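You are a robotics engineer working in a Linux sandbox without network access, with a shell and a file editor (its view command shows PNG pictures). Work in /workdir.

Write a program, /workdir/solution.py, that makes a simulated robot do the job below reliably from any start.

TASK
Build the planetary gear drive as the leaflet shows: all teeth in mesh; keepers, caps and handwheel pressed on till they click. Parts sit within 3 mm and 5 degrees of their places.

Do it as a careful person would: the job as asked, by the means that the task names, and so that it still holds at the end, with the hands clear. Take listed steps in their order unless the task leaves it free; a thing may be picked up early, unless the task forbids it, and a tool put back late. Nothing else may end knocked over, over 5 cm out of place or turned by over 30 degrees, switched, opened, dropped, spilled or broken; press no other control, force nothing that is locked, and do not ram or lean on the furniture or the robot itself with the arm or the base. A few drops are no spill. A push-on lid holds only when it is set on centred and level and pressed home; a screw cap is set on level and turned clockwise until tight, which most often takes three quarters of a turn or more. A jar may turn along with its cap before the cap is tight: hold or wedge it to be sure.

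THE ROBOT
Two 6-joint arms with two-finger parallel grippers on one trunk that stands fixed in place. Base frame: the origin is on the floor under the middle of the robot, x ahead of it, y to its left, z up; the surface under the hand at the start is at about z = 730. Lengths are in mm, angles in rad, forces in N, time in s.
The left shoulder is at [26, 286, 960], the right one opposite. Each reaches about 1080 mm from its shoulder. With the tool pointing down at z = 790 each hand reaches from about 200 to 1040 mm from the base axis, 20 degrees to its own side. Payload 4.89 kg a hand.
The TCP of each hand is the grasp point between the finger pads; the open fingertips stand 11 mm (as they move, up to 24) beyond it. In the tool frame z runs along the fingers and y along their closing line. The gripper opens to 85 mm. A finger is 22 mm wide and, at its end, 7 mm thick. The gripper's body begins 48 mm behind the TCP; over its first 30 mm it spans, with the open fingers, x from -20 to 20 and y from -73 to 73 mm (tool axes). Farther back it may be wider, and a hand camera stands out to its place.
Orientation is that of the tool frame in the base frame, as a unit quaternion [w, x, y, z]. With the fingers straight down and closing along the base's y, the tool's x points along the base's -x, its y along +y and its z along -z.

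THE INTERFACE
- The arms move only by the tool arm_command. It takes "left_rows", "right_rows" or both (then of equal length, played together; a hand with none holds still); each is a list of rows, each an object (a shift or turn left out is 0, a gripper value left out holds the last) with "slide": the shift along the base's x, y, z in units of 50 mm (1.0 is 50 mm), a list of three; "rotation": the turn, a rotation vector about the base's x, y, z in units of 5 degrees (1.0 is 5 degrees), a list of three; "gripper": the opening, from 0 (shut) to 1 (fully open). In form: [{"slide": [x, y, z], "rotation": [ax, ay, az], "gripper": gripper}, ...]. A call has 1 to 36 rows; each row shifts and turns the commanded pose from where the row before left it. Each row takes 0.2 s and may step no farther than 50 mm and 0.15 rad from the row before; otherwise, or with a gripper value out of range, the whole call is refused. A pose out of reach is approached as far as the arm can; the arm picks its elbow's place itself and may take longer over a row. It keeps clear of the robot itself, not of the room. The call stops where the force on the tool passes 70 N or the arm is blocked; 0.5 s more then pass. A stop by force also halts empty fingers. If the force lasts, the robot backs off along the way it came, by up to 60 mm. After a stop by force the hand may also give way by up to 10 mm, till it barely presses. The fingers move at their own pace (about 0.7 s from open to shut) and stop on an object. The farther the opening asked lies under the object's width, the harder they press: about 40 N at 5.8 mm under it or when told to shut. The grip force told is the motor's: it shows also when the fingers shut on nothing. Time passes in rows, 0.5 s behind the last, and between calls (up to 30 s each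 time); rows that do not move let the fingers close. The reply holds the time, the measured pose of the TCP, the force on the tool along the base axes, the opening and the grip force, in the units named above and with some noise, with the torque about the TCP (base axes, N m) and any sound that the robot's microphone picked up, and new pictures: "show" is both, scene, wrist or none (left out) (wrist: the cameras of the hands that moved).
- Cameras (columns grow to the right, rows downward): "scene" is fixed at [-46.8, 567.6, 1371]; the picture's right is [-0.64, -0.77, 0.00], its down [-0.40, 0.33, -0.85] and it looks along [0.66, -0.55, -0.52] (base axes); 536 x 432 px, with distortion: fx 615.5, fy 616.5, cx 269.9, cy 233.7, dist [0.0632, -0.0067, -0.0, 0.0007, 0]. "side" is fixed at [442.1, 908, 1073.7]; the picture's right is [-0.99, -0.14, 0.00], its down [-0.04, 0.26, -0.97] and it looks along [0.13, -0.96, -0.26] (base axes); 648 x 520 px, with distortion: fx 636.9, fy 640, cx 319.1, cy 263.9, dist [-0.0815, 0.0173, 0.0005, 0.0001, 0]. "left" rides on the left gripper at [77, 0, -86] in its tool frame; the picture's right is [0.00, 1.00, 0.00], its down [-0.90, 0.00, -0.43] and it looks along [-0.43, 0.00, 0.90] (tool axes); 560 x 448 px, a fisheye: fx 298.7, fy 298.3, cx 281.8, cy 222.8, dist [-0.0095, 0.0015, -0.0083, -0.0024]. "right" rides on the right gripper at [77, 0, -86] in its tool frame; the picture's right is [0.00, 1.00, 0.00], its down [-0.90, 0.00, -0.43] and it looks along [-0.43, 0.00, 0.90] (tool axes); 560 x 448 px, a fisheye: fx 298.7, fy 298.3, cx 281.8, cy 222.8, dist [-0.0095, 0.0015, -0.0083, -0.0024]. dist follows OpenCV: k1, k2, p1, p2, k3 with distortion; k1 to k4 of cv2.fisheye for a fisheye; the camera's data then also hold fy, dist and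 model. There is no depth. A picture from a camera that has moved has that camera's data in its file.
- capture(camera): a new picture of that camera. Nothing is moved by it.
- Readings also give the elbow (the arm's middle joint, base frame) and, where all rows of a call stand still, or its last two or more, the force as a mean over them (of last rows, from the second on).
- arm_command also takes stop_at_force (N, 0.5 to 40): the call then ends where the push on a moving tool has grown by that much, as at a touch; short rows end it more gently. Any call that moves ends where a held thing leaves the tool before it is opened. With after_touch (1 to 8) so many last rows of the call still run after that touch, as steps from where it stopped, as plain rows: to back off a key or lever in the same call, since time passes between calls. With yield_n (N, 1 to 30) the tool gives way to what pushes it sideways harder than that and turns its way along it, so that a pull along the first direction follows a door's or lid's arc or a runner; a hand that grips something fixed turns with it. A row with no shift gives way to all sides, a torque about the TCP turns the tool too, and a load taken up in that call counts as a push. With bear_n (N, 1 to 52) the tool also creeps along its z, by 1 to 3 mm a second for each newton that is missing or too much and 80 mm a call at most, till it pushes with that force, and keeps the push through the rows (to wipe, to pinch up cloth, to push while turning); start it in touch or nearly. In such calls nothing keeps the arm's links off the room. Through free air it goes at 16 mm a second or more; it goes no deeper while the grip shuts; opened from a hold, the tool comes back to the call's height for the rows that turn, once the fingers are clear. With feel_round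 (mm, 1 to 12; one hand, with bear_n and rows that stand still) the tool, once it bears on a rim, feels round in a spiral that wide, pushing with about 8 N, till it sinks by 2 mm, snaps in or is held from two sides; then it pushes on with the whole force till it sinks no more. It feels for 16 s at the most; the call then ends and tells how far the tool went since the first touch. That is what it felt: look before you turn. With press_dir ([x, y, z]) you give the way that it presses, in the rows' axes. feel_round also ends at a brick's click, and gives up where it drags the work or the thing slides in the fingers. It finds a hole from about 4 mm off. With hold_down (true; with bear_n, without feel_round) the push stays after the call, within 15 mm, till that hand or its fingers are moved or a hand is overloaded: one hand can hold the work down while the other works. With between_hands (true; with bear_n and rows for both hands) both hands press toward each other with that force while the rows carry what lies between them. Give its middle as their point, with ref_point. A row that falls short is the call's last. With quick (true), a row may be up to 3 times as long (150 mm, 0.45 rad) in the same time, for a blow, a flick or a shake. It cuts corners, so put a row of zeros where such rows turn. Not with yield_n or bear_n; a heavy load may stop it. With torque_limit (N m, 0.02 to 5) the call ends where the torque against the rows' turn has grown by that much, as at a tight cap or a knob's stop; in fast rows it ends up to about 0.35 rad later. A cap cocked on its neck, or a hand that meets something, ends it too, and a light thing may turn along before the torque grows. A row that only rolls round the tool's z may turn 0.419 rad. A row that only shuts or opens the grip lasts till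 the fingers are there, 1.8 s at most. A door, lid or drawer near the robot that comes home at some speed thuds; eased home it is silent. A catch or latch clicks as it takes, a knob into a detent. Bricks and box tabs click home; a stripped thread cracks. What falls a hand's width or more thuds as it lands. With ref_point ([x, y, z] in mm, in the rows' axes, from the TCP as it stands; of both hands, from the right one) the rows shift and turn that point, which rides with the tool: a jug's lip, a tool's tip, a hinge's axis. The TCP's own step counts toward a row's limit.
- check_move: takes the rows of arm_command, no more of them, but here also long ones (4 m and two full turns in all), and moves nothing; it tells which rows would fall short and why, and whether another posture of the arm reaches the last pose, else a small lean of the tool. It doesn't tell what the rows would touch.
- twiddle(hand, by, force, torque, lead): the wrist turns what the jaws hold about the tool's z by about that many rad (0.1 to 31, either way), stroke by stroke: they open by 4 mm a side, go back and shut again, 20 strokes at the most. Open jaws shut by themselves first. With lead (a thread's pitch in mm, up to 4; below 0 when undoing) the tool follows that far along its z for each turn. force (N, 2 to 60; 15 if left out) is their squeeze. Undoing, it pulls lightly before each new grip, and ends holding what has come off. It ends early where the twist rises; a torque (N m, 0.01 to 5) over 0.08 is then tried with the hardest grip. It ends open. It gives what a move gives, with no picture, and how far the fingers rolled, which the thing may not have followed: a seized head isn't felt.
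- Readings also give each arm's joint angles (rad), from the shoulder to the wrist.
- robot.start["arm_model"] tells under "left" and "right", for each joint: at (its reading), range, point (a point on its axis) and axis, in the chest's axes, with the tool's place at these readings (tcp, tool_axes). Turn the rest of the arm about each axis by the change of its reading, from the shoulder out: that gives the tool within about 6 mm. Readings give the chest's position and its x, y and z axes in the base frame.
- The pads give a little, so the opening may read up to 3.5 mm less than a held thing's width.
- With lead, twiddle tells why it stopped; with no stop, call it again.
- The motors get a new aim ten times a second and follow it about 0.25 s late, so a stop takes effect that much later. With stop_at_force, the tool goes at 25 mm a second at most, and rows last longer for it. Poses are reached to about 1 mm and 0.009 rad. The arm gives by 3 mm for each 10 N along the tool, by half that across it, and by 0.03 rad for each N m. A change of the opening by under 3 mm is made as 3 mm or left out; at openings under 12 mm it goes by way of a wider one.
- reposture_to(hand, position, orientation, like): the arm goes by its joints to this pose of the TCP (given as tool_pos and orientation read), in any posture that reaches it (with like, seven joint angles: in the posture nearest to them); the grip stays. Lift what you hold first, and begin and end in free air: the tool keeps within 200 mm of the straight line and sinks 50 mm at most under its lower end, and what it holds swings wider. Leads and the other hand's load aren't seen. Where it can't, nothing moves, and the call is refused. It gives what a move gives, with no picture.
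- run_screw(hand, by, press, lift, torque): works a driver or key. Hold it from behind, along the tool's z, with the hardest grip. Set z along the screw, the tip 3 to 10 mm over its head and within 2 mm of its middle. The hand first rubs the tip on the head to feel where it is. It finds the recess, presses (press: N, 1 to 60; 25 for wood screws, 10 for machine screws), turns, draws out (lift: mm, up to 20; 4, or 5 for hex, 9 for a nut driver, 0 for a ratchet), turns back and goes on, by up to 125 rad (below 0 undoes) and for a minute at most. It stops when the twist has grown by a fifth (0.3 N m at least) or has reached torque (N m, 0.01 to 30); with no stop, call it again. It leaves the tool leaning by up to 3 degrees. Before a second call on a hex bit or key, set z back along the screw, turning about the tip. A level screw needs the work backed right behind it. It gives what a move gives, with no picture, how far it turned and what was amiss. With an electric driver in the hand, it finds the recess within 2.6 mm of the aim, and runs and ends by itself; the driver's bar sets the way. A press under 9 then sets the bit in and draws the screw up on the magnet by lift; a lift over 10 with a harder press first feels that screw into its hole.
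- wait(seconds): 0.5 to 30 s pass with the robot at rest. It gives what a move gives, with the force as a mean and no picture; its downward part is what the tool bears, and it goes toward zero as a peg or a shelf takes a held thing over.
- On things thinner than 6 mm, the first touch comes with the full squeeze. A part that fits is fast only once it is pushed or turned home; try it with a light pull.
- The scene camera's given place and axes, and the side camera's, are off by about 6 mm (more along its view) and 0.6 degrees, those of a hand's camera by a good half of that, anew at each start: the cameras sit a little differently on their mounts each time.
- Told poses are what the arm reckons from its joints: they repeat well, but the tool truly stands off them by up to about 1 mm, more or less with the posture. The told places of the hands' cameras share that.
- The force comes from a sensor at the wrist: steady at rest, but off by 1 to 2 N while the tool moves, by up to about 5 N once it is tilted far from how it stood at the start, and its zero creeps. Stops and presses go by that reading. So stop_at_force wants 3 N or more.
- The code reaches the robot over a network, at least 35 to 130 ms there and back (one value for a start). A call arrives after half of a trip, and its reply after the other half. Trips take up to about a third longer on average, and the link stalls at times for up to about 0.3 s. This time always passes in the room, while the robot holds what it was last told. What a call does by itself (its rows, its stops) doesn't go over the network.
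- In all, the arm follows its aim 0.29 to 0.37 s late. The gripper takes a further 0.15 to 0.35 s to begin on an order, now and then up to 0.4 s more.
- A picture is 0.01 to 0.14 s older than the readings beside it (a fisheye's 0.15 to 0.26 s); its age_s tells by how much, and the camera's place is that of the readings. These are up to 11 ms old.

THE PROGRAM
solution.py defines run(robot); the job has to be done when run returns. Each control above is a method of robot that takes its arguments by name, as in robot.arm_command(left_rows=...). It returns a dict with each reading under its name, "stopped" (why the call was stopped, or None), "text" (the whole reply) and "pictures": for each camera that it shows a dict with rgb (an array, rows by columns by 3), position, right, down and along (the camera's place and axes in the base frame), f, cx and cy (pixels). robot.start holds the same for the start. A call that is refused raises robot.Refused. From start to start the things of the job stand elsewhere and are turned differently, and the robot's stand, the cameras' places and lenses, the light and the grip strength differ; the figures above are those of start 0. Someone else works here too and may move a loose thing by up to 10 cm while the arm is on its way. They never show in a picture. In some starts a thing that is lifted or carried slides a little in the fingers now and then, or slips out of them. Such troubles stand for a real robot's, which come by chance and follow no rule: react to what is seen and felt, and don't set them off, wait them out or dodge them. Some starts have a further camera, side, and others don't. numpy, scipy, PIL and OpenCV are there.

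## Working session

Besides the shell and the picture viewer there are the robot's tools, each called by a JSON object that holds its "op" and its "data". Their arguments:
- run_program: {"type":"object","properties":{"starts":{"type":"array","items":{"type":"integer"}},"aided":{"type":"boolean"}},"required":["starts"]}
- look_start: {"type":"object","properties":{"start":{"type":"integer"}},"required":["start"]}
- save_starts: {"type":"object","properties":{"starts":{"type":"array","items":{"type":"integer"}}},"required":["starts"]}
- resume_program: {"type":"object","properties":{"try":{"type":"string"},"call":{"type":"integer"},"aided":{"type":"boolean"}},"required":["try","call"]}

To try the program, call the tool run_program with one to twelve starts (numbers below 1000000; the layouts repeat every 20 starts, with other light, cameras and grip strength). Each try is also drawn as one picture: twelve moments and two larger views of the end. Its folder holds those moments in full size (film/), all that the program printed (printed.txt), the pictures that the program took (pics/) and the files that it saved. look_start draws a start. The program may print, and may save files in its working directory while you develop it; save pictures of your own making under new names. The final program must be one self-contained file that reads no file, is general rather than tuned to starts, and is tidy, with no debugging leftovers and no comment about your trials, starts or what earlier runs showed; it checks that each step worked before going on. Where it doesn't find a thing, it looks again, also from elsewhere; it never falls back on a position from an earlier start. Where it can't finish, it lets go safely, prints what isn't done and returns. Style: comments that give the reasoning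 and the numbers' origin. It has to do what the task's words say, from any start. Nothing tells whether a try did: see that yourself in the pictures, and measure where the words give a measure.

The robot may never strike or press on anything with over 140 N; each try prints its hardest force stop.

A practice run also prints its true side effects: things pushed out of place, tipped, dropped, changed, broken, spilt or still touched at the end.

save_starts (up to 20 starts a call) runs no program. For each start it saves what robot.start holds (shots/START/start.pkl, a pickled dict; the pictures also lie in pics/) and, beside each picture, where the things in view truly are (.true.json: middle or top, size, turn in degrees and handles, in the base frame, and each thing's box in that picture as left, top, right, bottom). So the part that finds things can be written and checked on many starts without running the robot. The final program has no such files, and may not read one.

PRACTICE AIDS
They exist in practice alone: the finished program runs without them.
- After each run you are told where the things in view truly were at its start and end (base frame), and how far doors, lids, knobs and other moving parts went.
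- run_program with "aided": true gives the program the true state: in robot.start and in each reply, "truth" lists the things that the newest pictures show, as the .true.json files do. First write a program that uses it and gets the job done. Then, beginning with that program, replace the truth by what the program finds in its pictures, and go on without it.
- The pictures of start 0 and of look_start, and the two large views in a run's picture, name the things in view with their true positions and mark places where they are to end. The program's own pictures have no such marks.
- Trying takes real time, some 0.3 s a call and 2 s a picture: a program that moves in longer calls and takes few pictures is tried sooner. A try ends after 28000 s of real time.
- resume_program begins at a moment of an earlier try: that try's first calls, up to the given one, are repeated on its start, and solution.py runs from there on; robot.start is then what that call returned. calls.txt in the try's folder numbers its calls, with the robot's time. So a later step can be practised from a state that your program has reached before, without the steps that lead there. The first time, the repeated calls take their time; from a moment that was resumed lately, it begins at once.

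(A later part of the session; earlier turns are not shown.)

```bash
cd /workdir && sed -n 375,700p solution.py
```

```text
# ---------------------------------------------------------------------------------------------
# Finding loose parts
# ---------------------------------------------------------------------------------------------

def off_plate(points, plate):
    """How far points lie outside the plate's rectangle (below 0 inside)."""
    return (np.abs(((points - plate[:3]) @ turn(plate[3]))[..., :2]) - PLATE_HALF).max(-1)


def along_sight(view, point, z):
    """Where the line of sight through a point meets the height z."""
    return view.at + (point - view.at) * (z - view.at[2]) / (point[..., 2:] - view.at[2])


class Part:
    def __init__(self, kind, pose, quality=0.0):
        self.kind, self.pose, self.quality = kind, np.array(pose, float), quality

    def outline(self):
        return put(OUTLINE[self.kind][:, :3], self.pose)

    def outside(self, points):
        """How far points lie outside the part's footprint (below 0 inside)."""
        x, y = points[..., 0] - self.pose[0], points[..., 1] - self.pose[1]
        r = np.hypot(x, y)
        if self.kind == 'ring':
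            return np.abs(r - 67.7) - 7.3
        if self.kind == 'carrier':
            a = wrap(np.arctan2(y, x) - self.pose[3], PERIOD['carrier'])
            return np.minimum(r - 14.4, np.hypot(np.maximum(r * np.cos(a) - ORBIT, 0), r * np.sin(a)) - 9.2)
        return r - RADIUS[self.kind]


def distinct(parts):
    """One part for each place. The carrier's ends pass for bearings, so it goes first."""
    kept = []
    for part in sorted(parts, key=lambda p: (p.kind != 'carrier', -p.quality)):
        if not any(other.outside(part.pose) < 7
                   or (other.kind == part.kind and apart(other.pose, part.pose) < RADIUS[part.kind]) for other in kept):
            kept.append(part)
    return kept


def mottle(view, part):
    """How much the brightness varies over the middle of a part's top: a keeper's is plain, a bearing's is not."""
    points = put(np.vstack([arc(radius, HEIGHT[part.kind], 16)[:, :3] for radius in (2, 5, 7.5, 10)]), part.pose)
    light = tint(view.colours(points))[view.shows(points), 2]
    return float(np.subtract(*np.percentile(light, [85, 15]))) if len(light) else 0.0


class Ground:
    """A picture as a map of the table, its colours taken against the wood nearby.

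    That takes out the lamp's glare, the shadows and the camera's colour cast.
    """
    STEP = 1.5

    def __init__(self, view, plate, span=0.9):
        self.view, self.plate = view, plate
        height = view.at[2] - TABLE
        middle = view.at + 0.3 * height * np.r_[-view.tool_axes[:2, 0], 0]
        self.points, rgb, self.shown = view.from_above(middle, span * height, TABLE + 12, self.STEP)
        self.on_plate = off_plate(self.points, plate) < 5
        # Wood fills most of the view. Glare makes it up to 0.3 less warm, and white paper is 0.4 less so.
        warmth = tint(rgb) @ [1, -1, 0]
        woody = self.shown & ~self.on_plate
        woody &= warmth > np.percentile(warmth[woody], 70) - 0.33
        usual = np.median(rgb[woody], axis=0)
        # A window of 80 mm is wider than any part's face, so its median is wood.
        wood = cv2.medianBlur(np.where(woody[..., None], rgb, usual).astype(np.uint8), 53).astype(np.float32)
        red, blue, light = np.moveaxis(tint(cv2.GaussianBlur(rgb, (0, 0), 0.6)) - tint(wood), -1, 0)
        # Each ramp runs from the part's colour when glare washes it out to its colour in plain light.
        grey = ramp(blue - red, 0.12, 0.25) * ramp(red, -0.55, -0.35) * ramp(blue, 0.7, 0.5) * ramp(red, 0.15, 0.05)
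        warm = ramp(-blue, 0.1, 0.3)
        # The plate is grey too, but plain: on it a bearing shows by the contrast of its rings.
        contrast = cv2.morphologyEx(light, cv2.MORPH_TOPHAT, np.ones((9, 9)))
        busy = ramp(cv2.morphologyEx(contrast * grey, cv2.MORPH_CLOSE, np.ones((7, 7))), 0.1, 0.3)
        self.likeness = {
            'bearing': grey * np.where(self.on_plate, busy, 1),
            'keeper': grey * ramp(light, -0.1, 0.1),
            'carrier': grey * ramp(light, -0.7, -0.4),
            'planet': warm * ramp(red + 0.08 * blue, -0.02, 0.04),
            'sun': ramp(-blue, 0.25, 0.5) * ramp(red + 0.08 * blue, 0.04, -0.02),
            'ring': ramp(blue, 0.45, 0.7) * ramp(red, -0.3, -0.1),
            'cap': ramp(-red, 0.3, 0.5) * ramp(blue, -0.05, 0.1) * ramp(blue, 0.8, 0.55),
            'wheel': ramp(red, 0.25, 0.45) * ramp(blue, -0.1, 0.05),
        }
        self.wood = ramp(np.hypot(red, blue), 0.22, 0.14) * ramp(light, -1.3, -1.0)

    def unexplained(self, kind, known):
        """The map of a kind's colour; not a number where it is hidden, or where a known thing accounts for it."""
        like = np.where(self.shown, self.likeness[kind], np.nan)
        for part in known + [Part('pins', self.plate), Part('brackets', self.plate)]:
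            if part.kind in SAME_COLOUR.get(kind, [kind]):
                axes = turn(part.pose[3])
                eye = (self.view.at - part.pose[:3]) @ axes
                like[covers(part.kind, eye, (self.points - self.view.at) @ axes, 2.5) > 0.5] = np.nan
        return like

    def stencils(self, kind):
        """For each yaw worth trying: where the part's colour is, and the band round it where it isn't."""
        g = np.arange(-(RADIUS[kind] + 12) // self.STEP, (RADIUS[kind] + 12) // self.STEP + 1.5) * self.STEP
        g = g - g.mean()
        x, y = np.meshgrid(g, g, indexing='ij')
        r = np.hypot(x, y)
        if kind == 'carrier':
            for yaw in np.arange(0, 120, 8) * DEG:
                side = np.abs(r * np.sin(wrap(np.arctan2(y, x) - yaw, PERIOD[kind])))
                yield yaw, (side < 6) & (r > 10) & (r < 47), (side > 12) & (side < 22) & (r < 55)
        else:
            faces = {'bearing': (5, 10), 'planet': (13, 20), 'sun': (0, 15), 'ring': (66, 74)}
            hole, rim = faces.get(kind, (0, RADIUS[kind] - 1))
            band = (r > RADIUS[kind] + 3) & (r < RADIUS[kind] + 11)
            yield 0.0, (r >= hole) & (r < rim), band | ((r < hole - 11) & (r > hole - 21))

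    def blobs(self, kind, like, least):
        """Places where a map of the part's colour has a patch of its size, on the table or the plate."""
        shown = np.isfinite(like).astype(np.float32)
        like = np.nan_to_num(like)
        floor = np.where(self.shown, np.maximum(self.wood, self.on_plate), 0.5).astype(np.float32)
        score, yaws = np.zeros(like.shape), np.zeros(like.shape)
        for yaw, face, band in self.stencils(kind):
            seen = np.maximum(mean_under(shown, face), 0.6)
            # Prints on the leaflet have no wood round them.
            match = (mean_under(like, face) / seen - mean_under(like, band)) * ramp(mean_under(floor, band), 0.2, 0.45)
            yaws[match > score] = yaw
            score = np.maximum(score, match)
        found = []
        while score.max() > least and len(found) < 12:
            k = np.unravel_index(score.argmax(), score.shape)
            top = along_sight(self.view, self.points[k], TABLE + (12 if kind == 'sun' else HEIGHT[kind]))
            found.append((np.array([top[0], top[1], TABLE, yaws[k]]), float(score[k])))
            score[np.linalg.norm(self.points - self.points[k], axis=-1) < 1.5 * RADIUS[kind]] = 0
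        return found

    def colour_at(self, part):
        """How much of the part's own colour shows just inside its outline."""
        points = part.outline()
        points = np.vstack([points + shift for shift in ([2, 0, 0], [-2, 0, 0], [0, 2, 0], [0, -2, 0])])
        points = points[(part.outside(points) < -1) & self.view.shows(points)]
        flat = along_sight(self.view, points, TABLE + 12)
        k = np.clip(np.round((flat - self.points[0, 0])[:, :2] / self.STEP).astype(int), 0, len(self.points) - 1)
        return float(self.likeness[part.kind][tuple(k.T)].mean()) if len(k) else 0.0

    def parts(self):
        """The parts that stand on the table: patches of the right colour whose outline also lies on edges."""
        found = []
        for kind in OUTLINE:
            for guess, colour in self.blobs(kind, np.where(self.shown, self.likeness[kind], np.nan), 0.45):
                if off_plate(guess[:3], self.plate) < 5:
                    continue
                pose, edges = fit_part(self.view, kind, guess, 3)
                steep = (self.view.at[2] - TABLE) / np.linalg.norm(self.view.at - pose[:3])
                part = Part(kind, pose, colour * edges * steep)
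                mistaken = kind == ('keeper' if mottle(self.view, part) > 0.3 else 'bearing')
                # Grey is the commonest colour among things that don't belong to the kit, so it has to do better.
                if edges > LEAST_EDGES[kind] and part.quality > (0.36 if kind in GREY else 0.28) and not mistaken:
                    found.append(part)
        return distinct(found)


# ---------------------------------------------------------------------------------------------
# Strays: parts that fell, and may lie in any way on the table or on the drive
# ---------------------------------------------------------------------------------------------

def drums(*layers, at=(0, 0)):
    """A solid of drums about one axis: x, y, bottom, top, bore and outer radius (of a gear, half way up its teeth)."""
    return [(*at, *layer) for layer in layers]


def rims(*circles):
    return np.vstack([arc(radius, z, 20 if radius < 9 else 36) for radius, z in circles])


SOLID = {
    'bearing': drums((0, 11, 4.3, 11)),
    'planet': drums((0, 12, 11.4, 22)),
    'sun': drums((0, 12, 0, 17.5), (12, 35, 0, 7.8)),
    'ring': drums((0, 12, 63.5, 75)),
    'keeper': drums((0, 13, 4.3, 7.5), (13, 21, 0, 13.1)),
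    'carrier': drums((0, 11, 8.8, 14.4)) + [drum for pin in PINS for drum in
                                            drums((0, 11, 4.4, 9.2), at=pin) + drums((0, 11, 0, 8.5), at=0.58 * pin)],
    'cap': drums((0, 10, 4.3, 7.8), (10, 12.7, 0, 7.8)),
    'wheel': drums((0, 11, 7.8, 21.3), (11, 16, 0, 21.3)),
    # What else shows on the plate; the lettering counts with the pins.
    'pins': [(*pin, 0, 32, 0, 4) for pin in PINS] + [(*pin, 0, 10.5, 0, 4) for pin in [(0, 0)] + KEEPER_PINS]
    + [(LABEL[0], LABEL[1] + y, 0, 0.1, 0, 7) for y in (-12, 0, 12)],
    'brackets': [(a * x, b * y, -8, 2, 0, 11)
                 for x, y in ((83, 103), (83, 84), (64, 103)) for a in (1, -1) for b in (1, -1)],
}
SAME_COLOUR = dict.fromkeys(GREY, GREY + ('pins', 'cap')) | {'planet': ('planet', 'sun', 'brackets')}
TWO_SIDED = ('bearing', 'planet', 'ring', 'carrier')    # the same either way up
# About how many square mm of the part show in a picture.
FACE = {'bearing': 400, 'planet': 1200, 'sun': 1100, 'ring': 5500,
        'keeper': 550, 'carrier': 2000, 'cap': 250, 'wheel': 1500}
# The smooth edges at both ends. A cap's or the handwheel's bore tells which end is which.
RIMS = {
    'bearing': rims(*[(radius, z) for radius in (4.3, 5.9, 9.1, 10.9) for z in (0, 11)]),
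    'planet': rims((11.4, 0), (11.4, 12)),
    'sun': rims((7.7, 35), (7.8, 12.5)),
    'ring': rims((75, 0), (75, 12)),
    'keeper': rims((4.3, 0), (7.5, 0), (13.1, 13), (13.1, 20)),
    'carrier': np.vstack([OUTLINE['carrier'][::2], OUTLINE['carrier'][1::2] * [1, 1, 0, 1, 1]]),
    'cap': rims((4.3, 0), (7.8, 0), (7.6, 12.7)),
    'wheel': rims((7.8, 0), (21.3, 0), (21.3, 16)),
}
# Where a drum's side shows against the background: points 2.5 mm apart, as signed radius and height.
SIDES = {kind: np.array([(sign * (radius + 0.1), z) for x, y, bottom, top, _, radius in SOLID[kind] if x == y == 0
                         for z in np.arange(bottom + 1.25, top, 2.5) for sign in (1, -1)]) for kind in RIMS}


def covers(kind, eye, rays, margin=0.0):
    """From 0 to 1: does each line of sight meet the solid? Eye and rays are given in the solid's frame."""
    dx, dy, dz = np.moveaxis(rays, -1, 0)
    dz = np.where(np.abs(dz) < 1e-4, 1e-4, dz)
    depth = -np.inf
    for x, y, bottom, top, bore, radius in SOLID[kind]:
        ex, ey, ez = np.moveaxis(eye - np.float32([x, y, 0]), -1, 0)
        ends = (bottom - ez) / dz, (top - ez) / dz
        nearest = np.clip(-(ex * dx + ey * dy) / (dx * dx + dy * dy + 1e-9), np.minimum(*ends), np.maximum(*ends))
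        inner, first, last = (np.sqrt((ex + t * dx) ** 2 + (ey + t * dy) ** 2) for t in (nearest, *ends))
        depth = np.maximum(depth, np.minimum(radius - inner, np.maximum(first, last) - (bore or -10)))
    return np.clip(0.5 + (depth + margin) / 2, 0, 1)


def within(kind, points):
    """Which points, in the solid's frame, lie inside it."""
    inside, z = False, points[..., 2]
    for x, y, bottom, top, bore, radius in SOLID[kind]:
        squared = (points[..., 0] - x) ** 2 + (points[..., 1] - y) ** 2
        inside = inside | ((z > bottom) & (z < top) & (squared >= bore ** 2) & (squared < radius ** 2))
    return inside


class Witness:
    """What one picture says about a stray near a place: where its colour shows, and where edges run."""

    def __init__(self, ground, kind, place, known):
        self.view, self.kind = ground.view, kind
        reach = RADIUS[kind] + 24
        skip = int(np.ceil(reach / 24))         # leaves some 700 lines of sight
        points, like = ground.points[::skip, ::skip], ground.unexplained(kind, known)[::skip, ::skip]
        middle = along_sight(self.view, np.r_[place[:2], TABLE + 18], points[0, 0, 2])
        use = (np.linalg.norm(points - middle, axis=-1) < reach) & np.isfinite(like)
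        self.rays = np.float32((points[use] - self.view.at) / 100)
        # Shaded and hidden faces lack the colour, so its absence counts for less than its presence.
        self.votes = (like[use] - 0.3) / 0.7 * (skip * ground.STEP) ** 2 / FACE[kind]

    def colour(self, origins, axes):
        eye = np.float32((self.view.at - origins)[:, None] @ axes)
        return np.tanh(covers(self.kind, eye, self.rays @ np.float32(axes)) @ self.votes)

    def edges(self, origins, axes):
        eye = (self.view.at - origins)[:, None] @ axes
        rim, side = RIMS[self.kind], SIDES[self.kind]
        across = np.cross([0, 0, 1], eye)
        across /= np.linalg.norm(across, axis=-1, keepdims=True)
        points = np.concatenate([rim[:, :3] + 0 * eye, side[:, :1] * across + side[:, 1:] * [0, 0, 1]], axis=1)
        along = np.vstack([np.c_[-rim[:, 4], rim[:, 3], 0 * rim[:, 3]], np.tile([0, 0, 1], (len(side), 1))])
        sight = eye / np.linalg.norm(eye, axis=-1, keepdims=True)
        hidden = np.any([within(self.kind, points + way * sight) for way in (1.5, 5, 11)], axis=0)
        length = np.sqrt(np.maximum(1 - (sight * along).sum(-1) ** 2, 0))       # as it appears
        back = axes.transpose(0, 2, 1)
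        support = edges_at(self.view, origins[:, None] + points @ back, along @ back, 1.0, 8)
        return 2 * ((support - 0.25) * length * ~hidden).mean(1)


class Stray:
    """A part in any pose: its middle, at half height on its axis, and its axes."""

    def __init__(self, kind, middle, axes):
        self.kind, self.middle, self.axes = kind, middle, axes
        if kind in TWO_SIDED and axes[2, 2] < 0:
            self.axes = axes * [1, -1, -1]

    def put(self, points):
        return (np.asarray(points, float) - [0, 0, HEIGHT[self.kind] / 2]) @ self.axes.T + self.middle

    def as_part(self):
        """The part standing on the table at the same place."""
        return Part(self.kind, [*self.middle[:2], TABLE, np.arctan2(self.axes[1, 0], self.axes[0, 0])], 1.0)

    def stands(self, plate):
        """Whether it is upright on the table, as nearly as the fit tells (2 mm, 10 degrees), and off the plate."""
        return (self.axes[2, 2] > np.cos(18 * DEG) and self.middle[2] - HEIGHT[self.kind] / 2 < TABLE + 3
                and off_plate(self.as_part().outline(), plate).min() > -2)


def fit_stray(kind, witnesses, place, known):
    """The pose that explains all pictures best, found by a random search that narrows down, and its score."""
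    rng = np.random.default_rng(0)
    half = np.array([0, 0, HEIGHT[kind] / 2])
    twins = [part.pose[:3] + half for part in known if part.kind == kind]

    def rate(middles, turns):
        axes = turns.as_matrix()
        origins = middles - axes @ half
        lowest = np.min([origins[:, 2] + z * axes[:, 2, 2] - radius * np.hypot(axes[:, 0, 2], axes[:, 1, 2])
                         for _, _, bottom, top, _, radius in SOLID[kind] for z in (bottom, top)], axis=0)
        # It can't lie in the table, nor where another of its kind is known to be.
        clash = 0.05 * np.maximum(TABLE - 1 - lowest, 0)
        clash += sum(np.linalg.norm(middles - twin, axis=1) < 8 for twin in twins)
        return (np.mean([witness.colour(origins, axes) for witness in witnesses], axis=0) - clash,
                np.mean([witness.edges(origins, axes) for witness in witnesses], axis=0))

    count, spread = 1200, 4 + RADIUS[kind] / 8
    middles = np.r_[place[:2], TABLE + 20] + rng.normal(size=(count, 3)) * [spread, spread, 10]
    tilts = rng.choice([0, 0, PI / 2, PI], count) + rng.normal(0, 20 * DEG, count)
    turns = Rotation.from_euler('ZYZ', np.c_[rng.uniform(-PI, PI, count), tilts, rng.uniform(-PI, PI, count)])
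    scores = sum(rate(middles, turns))
    for number, step in zip(np.geomspace(40, 3, 24).astype(int), np.geomspace(3, 0.2, 24)):
        # Each of the best poses is replaced by the best of its own 16 variants, one of them turned over.
        parents = np.repeat(np.argsort(-scores)[:number], 16)
        shake = rng.normal(size=(number, 16, 6)) * rng.uniform(0, step, (number, 16, 1))
        shake[:, :2] = 0
        shake = shake.reshape(-1, 6)
        change = shake[:, 3:] * 1.5 / min(RADIUS[kind], 40)
        change[1::16, 0] = PI
        middles, turns = middles[parents] + shake[:, :3], turns[parents] * Rotation.from_rotvec(change)
        scores = sum(rate(middles, turns))
        best = 16 * np.arange(number) + scores.reshape(number, 16).argmax(1)
        middles, turns, scores = middles[best], turns[best], scores[best]
    k = scores.argmax()
    return Stray(kind, middles[k], turns[k].as_matrix()), float(scores[k])
```

```bash
cd /workdir && sed -n 700,1000p solution.py
```

```text
# ---------------------------------------------------------------------------------------------
# The arms
# ---------------------------------------------------------------------------------------------

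# From the arm model: the left arm's shoulder axis, the wrist's offsets, and the 817 mm of links, slightly bent.
SHOULDER = np.array([60.0, 420.0, 960.0])
WRIST = (242.0, 100.0, 127.0)
REACH = 808.0
HOUSING = 50.0                  # how far a wrist joint's housing stands out


class Trouble(Exception):
    """A step did not go as planned. The hand is made free and the step is begun again."""


class GiveUp(Exception):
    """Trying again would not help."""


def hand_axes(yaw, lean=0.0):
    """The hand's frame (z up along the fingers), leaned about the closing line toward the camera's side, and turned."""
    c, s = np.cos(lean), np.sin(lean)
    return turn(yaw) @ np.array([[c, 0, -s], [0, 1, 0], [s, 0, c]])


def tool_axes(yaw, lean=0.0):
    return hand_axes(yaw, lean) @ TOOL_DOWN


class Hand:
    """One arm. Rows are relative to the commanded pose, which no reading tells, so it is tracked here."""

    def __init__(self, robot, side):
        self.robot, self.side = robot, side
        self.sign = 1 if side == 'left' else -1
        self.shoulder = SHOULDER * [1, self.sign, 1]
        self.reply = robot.start
        self.lift = 0.0             # told height minus true height over the table, found by touch
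        self.mount = np.zeros(6)
        self.edge_bias = 0.0
        self.plate = None           # the plate's pose as this arm reckons it
        self.pos, self.axes = self.reading()
        self.home = self.pos.copy()
        self.yaw, self.lean = float(np.arctan2(-self.axes[0, 1], self.axes[1, 1])), 0.0
        self.asked = self.width()
        self.load = None            # the held part, its pose in the hand's frame
        self.taken_from = None      # the hand's pose where it took that part
        self.parked = False
        self.clicked = False
        self.was_blocked = False

    def reading(self):
        w, x, y, z = self.reply[self.side + '_orientation']
        pos = np.array(self.reply[self.side + '_tool_pos']) - [0, 0, self.lift]
        return pos, Rotation.from_quat([x, y, z, w]).as_matrix()

    def width(self):
        return float(self.reply[self.side + '_gripper_width'])

    def force(self):
        return np.array(self.reply[self.side + '_ft_force'], float)

    def wrist(self, pos, axes=np.eye(3)):
        """The arm's heading, and its three wrist joints from the hand back to the forearm's end."""
        first = pos[:3] + WRIST[0] * axes[:, 2]
        x, y, _ = first - self.shoulder
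        way = np.arctan2(y, x) + self.sign * np.arcsin(min(WRIST[2] / np.hypot(x, y), 1))
        left = heading(way + PI / 2)
        back = np.cross(axes[:, 2], left)
        second = first + WRIST[1] * back / np.linalg.norm(back)
        return way, np.array([first, second, second + WRIST[2] * self.sign * left])

    def stretch(self, pos, axes=np.eye(3)):
        """How far the arm has to reach out for this pose, as a share of what it can."""
        return float(np.linalg.norm(self.wrist(pos, axes)[1][2] - self.shoulder) / REACH)

    def hull(self, pos, yaw, opening, lean=0.0):
        """Points on the outside of the fingers, the gripper's body, the camera, the load and the wrist."""
        corners = np.array([[11, opening / 2 + 7, -tip_reach(opening)], [14, opening / 2 + 25, 15], [20, 73, 48]])
        points = [corners * [a, b, 1] for a in (1, -1) for b in (1, -1)]
        points += [arc(45, 85, 8)[:, :3], arc(60, 140, 8)[:, :3], arc(30, 65, 8, (-CAMERA_AT[0], 0))[:, :3]]
        if self.load:
            points.append(self.load.outline()[::8] - [0, 0, 8])
        axes = hand_axes(yaw, lean)
        housings = self.wrist(pos, axes)[1][:, None] + HOUSING * np.vstack([np.eye(3), -np.eye(3)])
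        return np.vstack([np.vstack(points) @ axes.T + pos, *housings])

    def send(self, rows, **options):
        try:
            self.reply = self.robot.arm_command(**{self.side + '_rows': rows}, **options)
        except self.robot.Refused as reason:
            raise Trouble('a move was refused: %s' % reason)
        self.clicked |= any(line.startswith('heard') and ('snap' in line or 'click' in line)
                            for line in self.reply['text'].splitlines())

    def follow(self, share):
        """Draws the tracked pose toward the reading, which scatters by 0.3 mm about the commanded one."""
        pos, axes = self.reading()
        self.pos = self.pos + share * (pos - self.pos)
        off = Rotation.from_matrix(axes @ self.axes.T).as_rotvec()
        self.axes = Rotation.from_rotvec(share * off).as_matrix() @ self.axes
        if share == 1:
            self.yaw += wrap(np.arctan2(-axes[0, 1], axes[1, 1]) - self.yaw)
            self.lean = float(np.arctan2(axes[:, 2] @ heading(self.yaw), -axes[2, 2]))

    def move(self, pos=None, yaw=None, lean=None, opening=None, step=40.0, rest=1, **options):
        """Goes straight to a pose. Returns False if the call was stopped."""
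        pos = self.pos if pos is None else np.array(pos, float)
        yaw = self.yaw if yaw is None else yaw
        lean = self.lean if lean is None else lean
        count = int(max(1, np.ceil(np.linalg.norm(pos - self.pos) / step),
                        np.ceil(np.hypot(yaw - self.yaw, lean - self.lean) / 0.13)))
        rows, axes = [], self.axes
        for k in np.arange(1, count + 1) / count:
            following = tool_axes(self.yaw + k * (yaw - self.yaw), self.lean + k * (lean - self.lean))
            rotation = Rotation.from_matrix(following @ axes.T).as_rotvec() / (5 * DEG)
            rows.append({'slide': ((pos - self.pos) / count / 50).tolist(), 'rotation': rotation.tolist()})
            axes = following
        if opening is not None:
            self.asked = opening
            rows[0]['gripper'] = float(np.clip(opening / 85, 0, 1))
        rows += [{'slide': [0, 0, 0]}] * rest       # lets the arm, which follows 0.35 s late, come to rest
        for first in range(0, len(rows), 36):
            self.send(rows[first:first + 36], **options)
            if self.reply['stopped']:
                break
        if self.reply['stopped']:
            return False
        self.pos, self.axes, self.yaw, self.lean = pos, axes, yaw, lean
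        return True

    def fail(self):
        """Lets the arm come to rest after a stop, takes up its pose anew and reports the trouble."""
        reason = self.reply['stopped'] or 'it fell short'
        self.send([{'slide': [0, 0, 0]}] * 4)
        self.follow(1)
        if self.was_blocked and 'blocked' in reason:
            raise GiveUp('something unseen is in the way of the %s arm' % self.side)
        self.was_blocked |= 'blocked' in reason
        raise Trouble('the %s arm: %s' % (self.side, reason))

    def go(self, pos=None, **options):
        """A move through free air, which has to arrive."""
        if not self.move(pos, **options) or np.linalg.norm(self.reading()[0] - self.pos) > 4:
            self.fail()
        self.follow(0.3)

    def sink(self, z, force, step=1.5):
        """Goes down to z or to a touch, in short rows since the stop comes 0.3 s late. Returns whether it touched."""
        if self.move(self.at_height(z), step=step, stop_at_force=force):
            return False
        if 'as much as was asked' not in self.reply['stopped']:
            self.fail()
        # After a touch the commanded pose stays on the line of the rows.
        self.pos = self.at_height(self.reading()[0][2])
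        return True

    def bear(self, rows, force, **options):
        """Runs rows while pushing down. That leaves the commanded pose deep; a touch brings it back."""
        self.send(rows, bear_n=force, **options)
        self.follow(1)
        self.sink(self.pos[2] - 10, 4)
        self.follow(1)

    def at_height(self, z):
        return np.r_[self.pos[:2], z]

    def grip(self, opening):
        """A row that only works the fingers lasts till they are there. Returns the opening reached."""
        self.asked = opening
        self.send([{'gripper': float(np.clip(opening / 85, 0, 1))}])
        if self.reply['stopped']:
            self.follow(1)
        return self.width()

    def view_of(self, picture):
        picture = dict(picture, position=np.array(picture['position']) - [0, 0, self.lift])
        return View(picture, self.width(), self.mount)

    def look(self):
        # The picture is up to 0.26 s older than its pose, so the arm has to have stood still that long.
        self.send([{'slide': [0, 0, 0]}], show='wrist')
        return self.view_of(self.reply['pictures'][self.side])

    def plate_in(self, view):
        """The plate's pose in this picture. Its brackets leave it 1 mm of play, and the arm errs by as much."""
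        spread = np.array([0.6, 0.6, 0.3, 0.004])

        def errors(change):
            return np.r_[0.3 * (edge_errors(view, self.plate + change * spread, edges) + self.edge_bias), 0.15 * change]

        change = np.zeros(4)
        for reach in (4, 2):
            edges = plate_edges(view, self.plate + change * spread, reach)
            change = least_squares(errors, change, bounds=(-3, 3), loss='cauchy', f_scale=0.05 * reach).x
        return self.plate + change * spread

    def calibrate(self, views, plate):
        """Finds the camera's true seat on the hand, and the plate, from pictures of the plate's edges."""
        def unpack(x):
            for view in views:
                view.set_mount(x[:6] * [1, 1, 1, 0.01, 0.01, 0.01])
            return np.array([x[6], x[7], plate[2], 0.01 * x[8]])

        def errors(x):
            pose = unpack(x)
            # The last terms hold the mount near its told place and the blur's edge shift near zero.
            return np.hstack([edge_errors(v, pose, e) + x[9] for v, e in zip(views, edges)] + [0.05 * x[:6], x[9:]])

        x = np.r_[np.zeros(6), plate[:2], 100 * plate[3], 0]
        for reach in (20, 10, 5, 3, 2):
            pose = unpack(x)
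            edges = [plate_edges(view, pose, reach) for view in views]
            x = least_squares(errors, x, loss='cauchy', f_scale=reach / 6).x
        misfit = np.abs(errors(x))
        if len(misfit) < 60 * len(views) or np.median(misfit) > 0.5:
            raise Trouble("the plate's edges don't fit the pictures")
        self.plate, self.mount, self.edge_bias = unpack(x), x[:6] * [1, 1, 1, 0.01, 0.01, 0.01], x[9]
        self.plate = max((self.plate, self.plate + [0, 0, 0, PI]), key=lambda pose: lettering(views, pose))


# ---------------------------------------------------------------------------------------------
# What is known of the table
# ---------------------------------------------------------------------------------------------

class Bench:
    """The loose parts, and the big things (leaflet, wall, another kit) that the hands must not meet."""
    CELL, CELLS = 4.0, 401
    STEEP = 1.9                 # the leaflet leans back: it rises by this much for each mm from its foot

    def __init__(self):
        self.loose = []
        self.ends = (-np.inf, np.inf, np.inf)       # the table's right, left and far one; a wall may stand at each
        self.wood, self.looks = np.zeros((2, self.CELLS, self.CELLS))
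        self.rise = np.zeros((self.CELLS, self.CELLS))
        self.near_big, self.foreign = np.zeros((2, self.CELLS, self.CELLS), bool)
        g = (np.arange(self.CELLS) - self.CELLS // 2) * self.CELL
        self.points = np.stack(np.broadcast_arrays(600 + g[:, None], g[None, :], TABLE), -1)

    def cells(self, points):
        k = np.round((points[..., :2] - [600, 0]) / self.CELL).astype(int) + self.CELLS // 2
        return tuple(np.moveaxis(np.clip(k, 0, self.CELLS - 1), -1, 0))

    def take_in(self, ground):
        cells = self.cells(ground.points[ground.shown])
        np.add.at(self.wood, cells, np.maximum(ground.wood, off_plate(ground.points, ground.plate) < 15)[ground.shown])
        np.add.at(self.looks, cells, 1)

    def add(self, parts):
        """Notes sightings; those on a big thing are prints on the leaflet. Returns the others."""
        parts = [p for p in parts if not self.near_big[self.cells(p.pose)]]
        self.loose = distinct(self.loose + parts)
        return parts

    def forget(self, place, within):
        self.loose = [p for p in self.loose if apart(p.pose, place) > within]

    def find_big_things(self):
        """Whatever is not wood and is wider than any loose part counts as rising like the leaflet."""
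        covered = cv2.morphologyEx((self.wood < 0.6 * self.looks).astype(np.uint8), cv2.MORPH_OPEN, np.ones((11, 11)))
        covered[self.cells(np.array([200.0, 0]))[0]::-1] = 0        # the robot's stand and the floor
        big = np.zeros_like(covered)
        for contour in cv2.findContours(covered, cv2.RETR_EXTERNAL, cv2.CHAIN_APPROX_SIMPLE)[0]:
            # A box round each, since the leaflet's orange prints pass for wood.
            cv2.fillConvexPoly(big, np.round(cv2.boxPoints(cv2.minAreaRect(contour))).astype(np.int32), 1)
        self.near_big = cv2.dilate(big, np.ones((3, 3))) > 0
        for k in range(1, self.CELLS):
            goes_on = (big[k] > 0) | ((self.looks[k] == 0) & (self.rise[k - 1] > 0))
            self.rise[k] = np.where(goes_on, self.rise[k - 1] + self.STEEP * self.CELL, 0)
        self.rise = np.minimum(cv2.dilate(self.rise, np.ones((3, 3))), 280)     # the leaflet's height
        self.loose = [p for p in self.loose if not self.near_big[self.cells(p.pose)]]
        bare = self.wood > 0.6 * self.looks
        x, y = self.points[bare.sum(1) > 40, 0, 0], self.points[0, bare.sum(0) > 40, 1]
        self.ends = (y.min() - 10, y.max() + 10, x.max() + 10)      # the maps lie 12 mm up, which draws far things in

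    def find_foreign_things(self):
        """What is neither wood nor one of the parts stays where it is. Cells that weren't seen count as such."""
        bare = self.wood > 0.6 * self.looks
        for part in self.loose:
            bare |= part.outside(self.points) < 20
        foreign = cv2.morphologyEx(np.uint8(~bare | self.near_big), cv2.MORPH_OPEN, np.ones((3, 3)))
        self.foreign = cv2.dilate(foreign, np.ones((5, 5))) > 0

    def room(self, plate):
        """For each cell, the distance to the nearest thing on the table."""
        free = ~self.foreign & (off_plate(self.points, plate) > 10)
        for part in self.loose:
            free &= np.linalg.norm((self.points - part.pose[:3])[..., :2], axis=-1) > RADIUS[part.kind]
        return cv2.distanceTransform(free.astype(np.uint8), cv2.DIST_L2, 5) * self.CELL

    def headroom(self, points):
        """How far the nearest of the points stays above the big things and inside the table's ends."""
        rise = self.rise[self.cells(points)]
        x, y, z = points.T
        inside = min(y.min() - self.ends[0], self.ends[1] - y.max(), self.ends[2] - x.max(), 100)
        return float(np.min(z - TABLE - rise, where=rise > 0, initial=inside))


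# ---------------------------------------------------------------------------------------------
# The job
```

```bash
cd /workdir && cp solution.py keep/final_055.py && cp -r src keep/src_055 && md5sum solution.py
```

```text
46030362278abc8ffcaabca346d82bf4  solution.py
```

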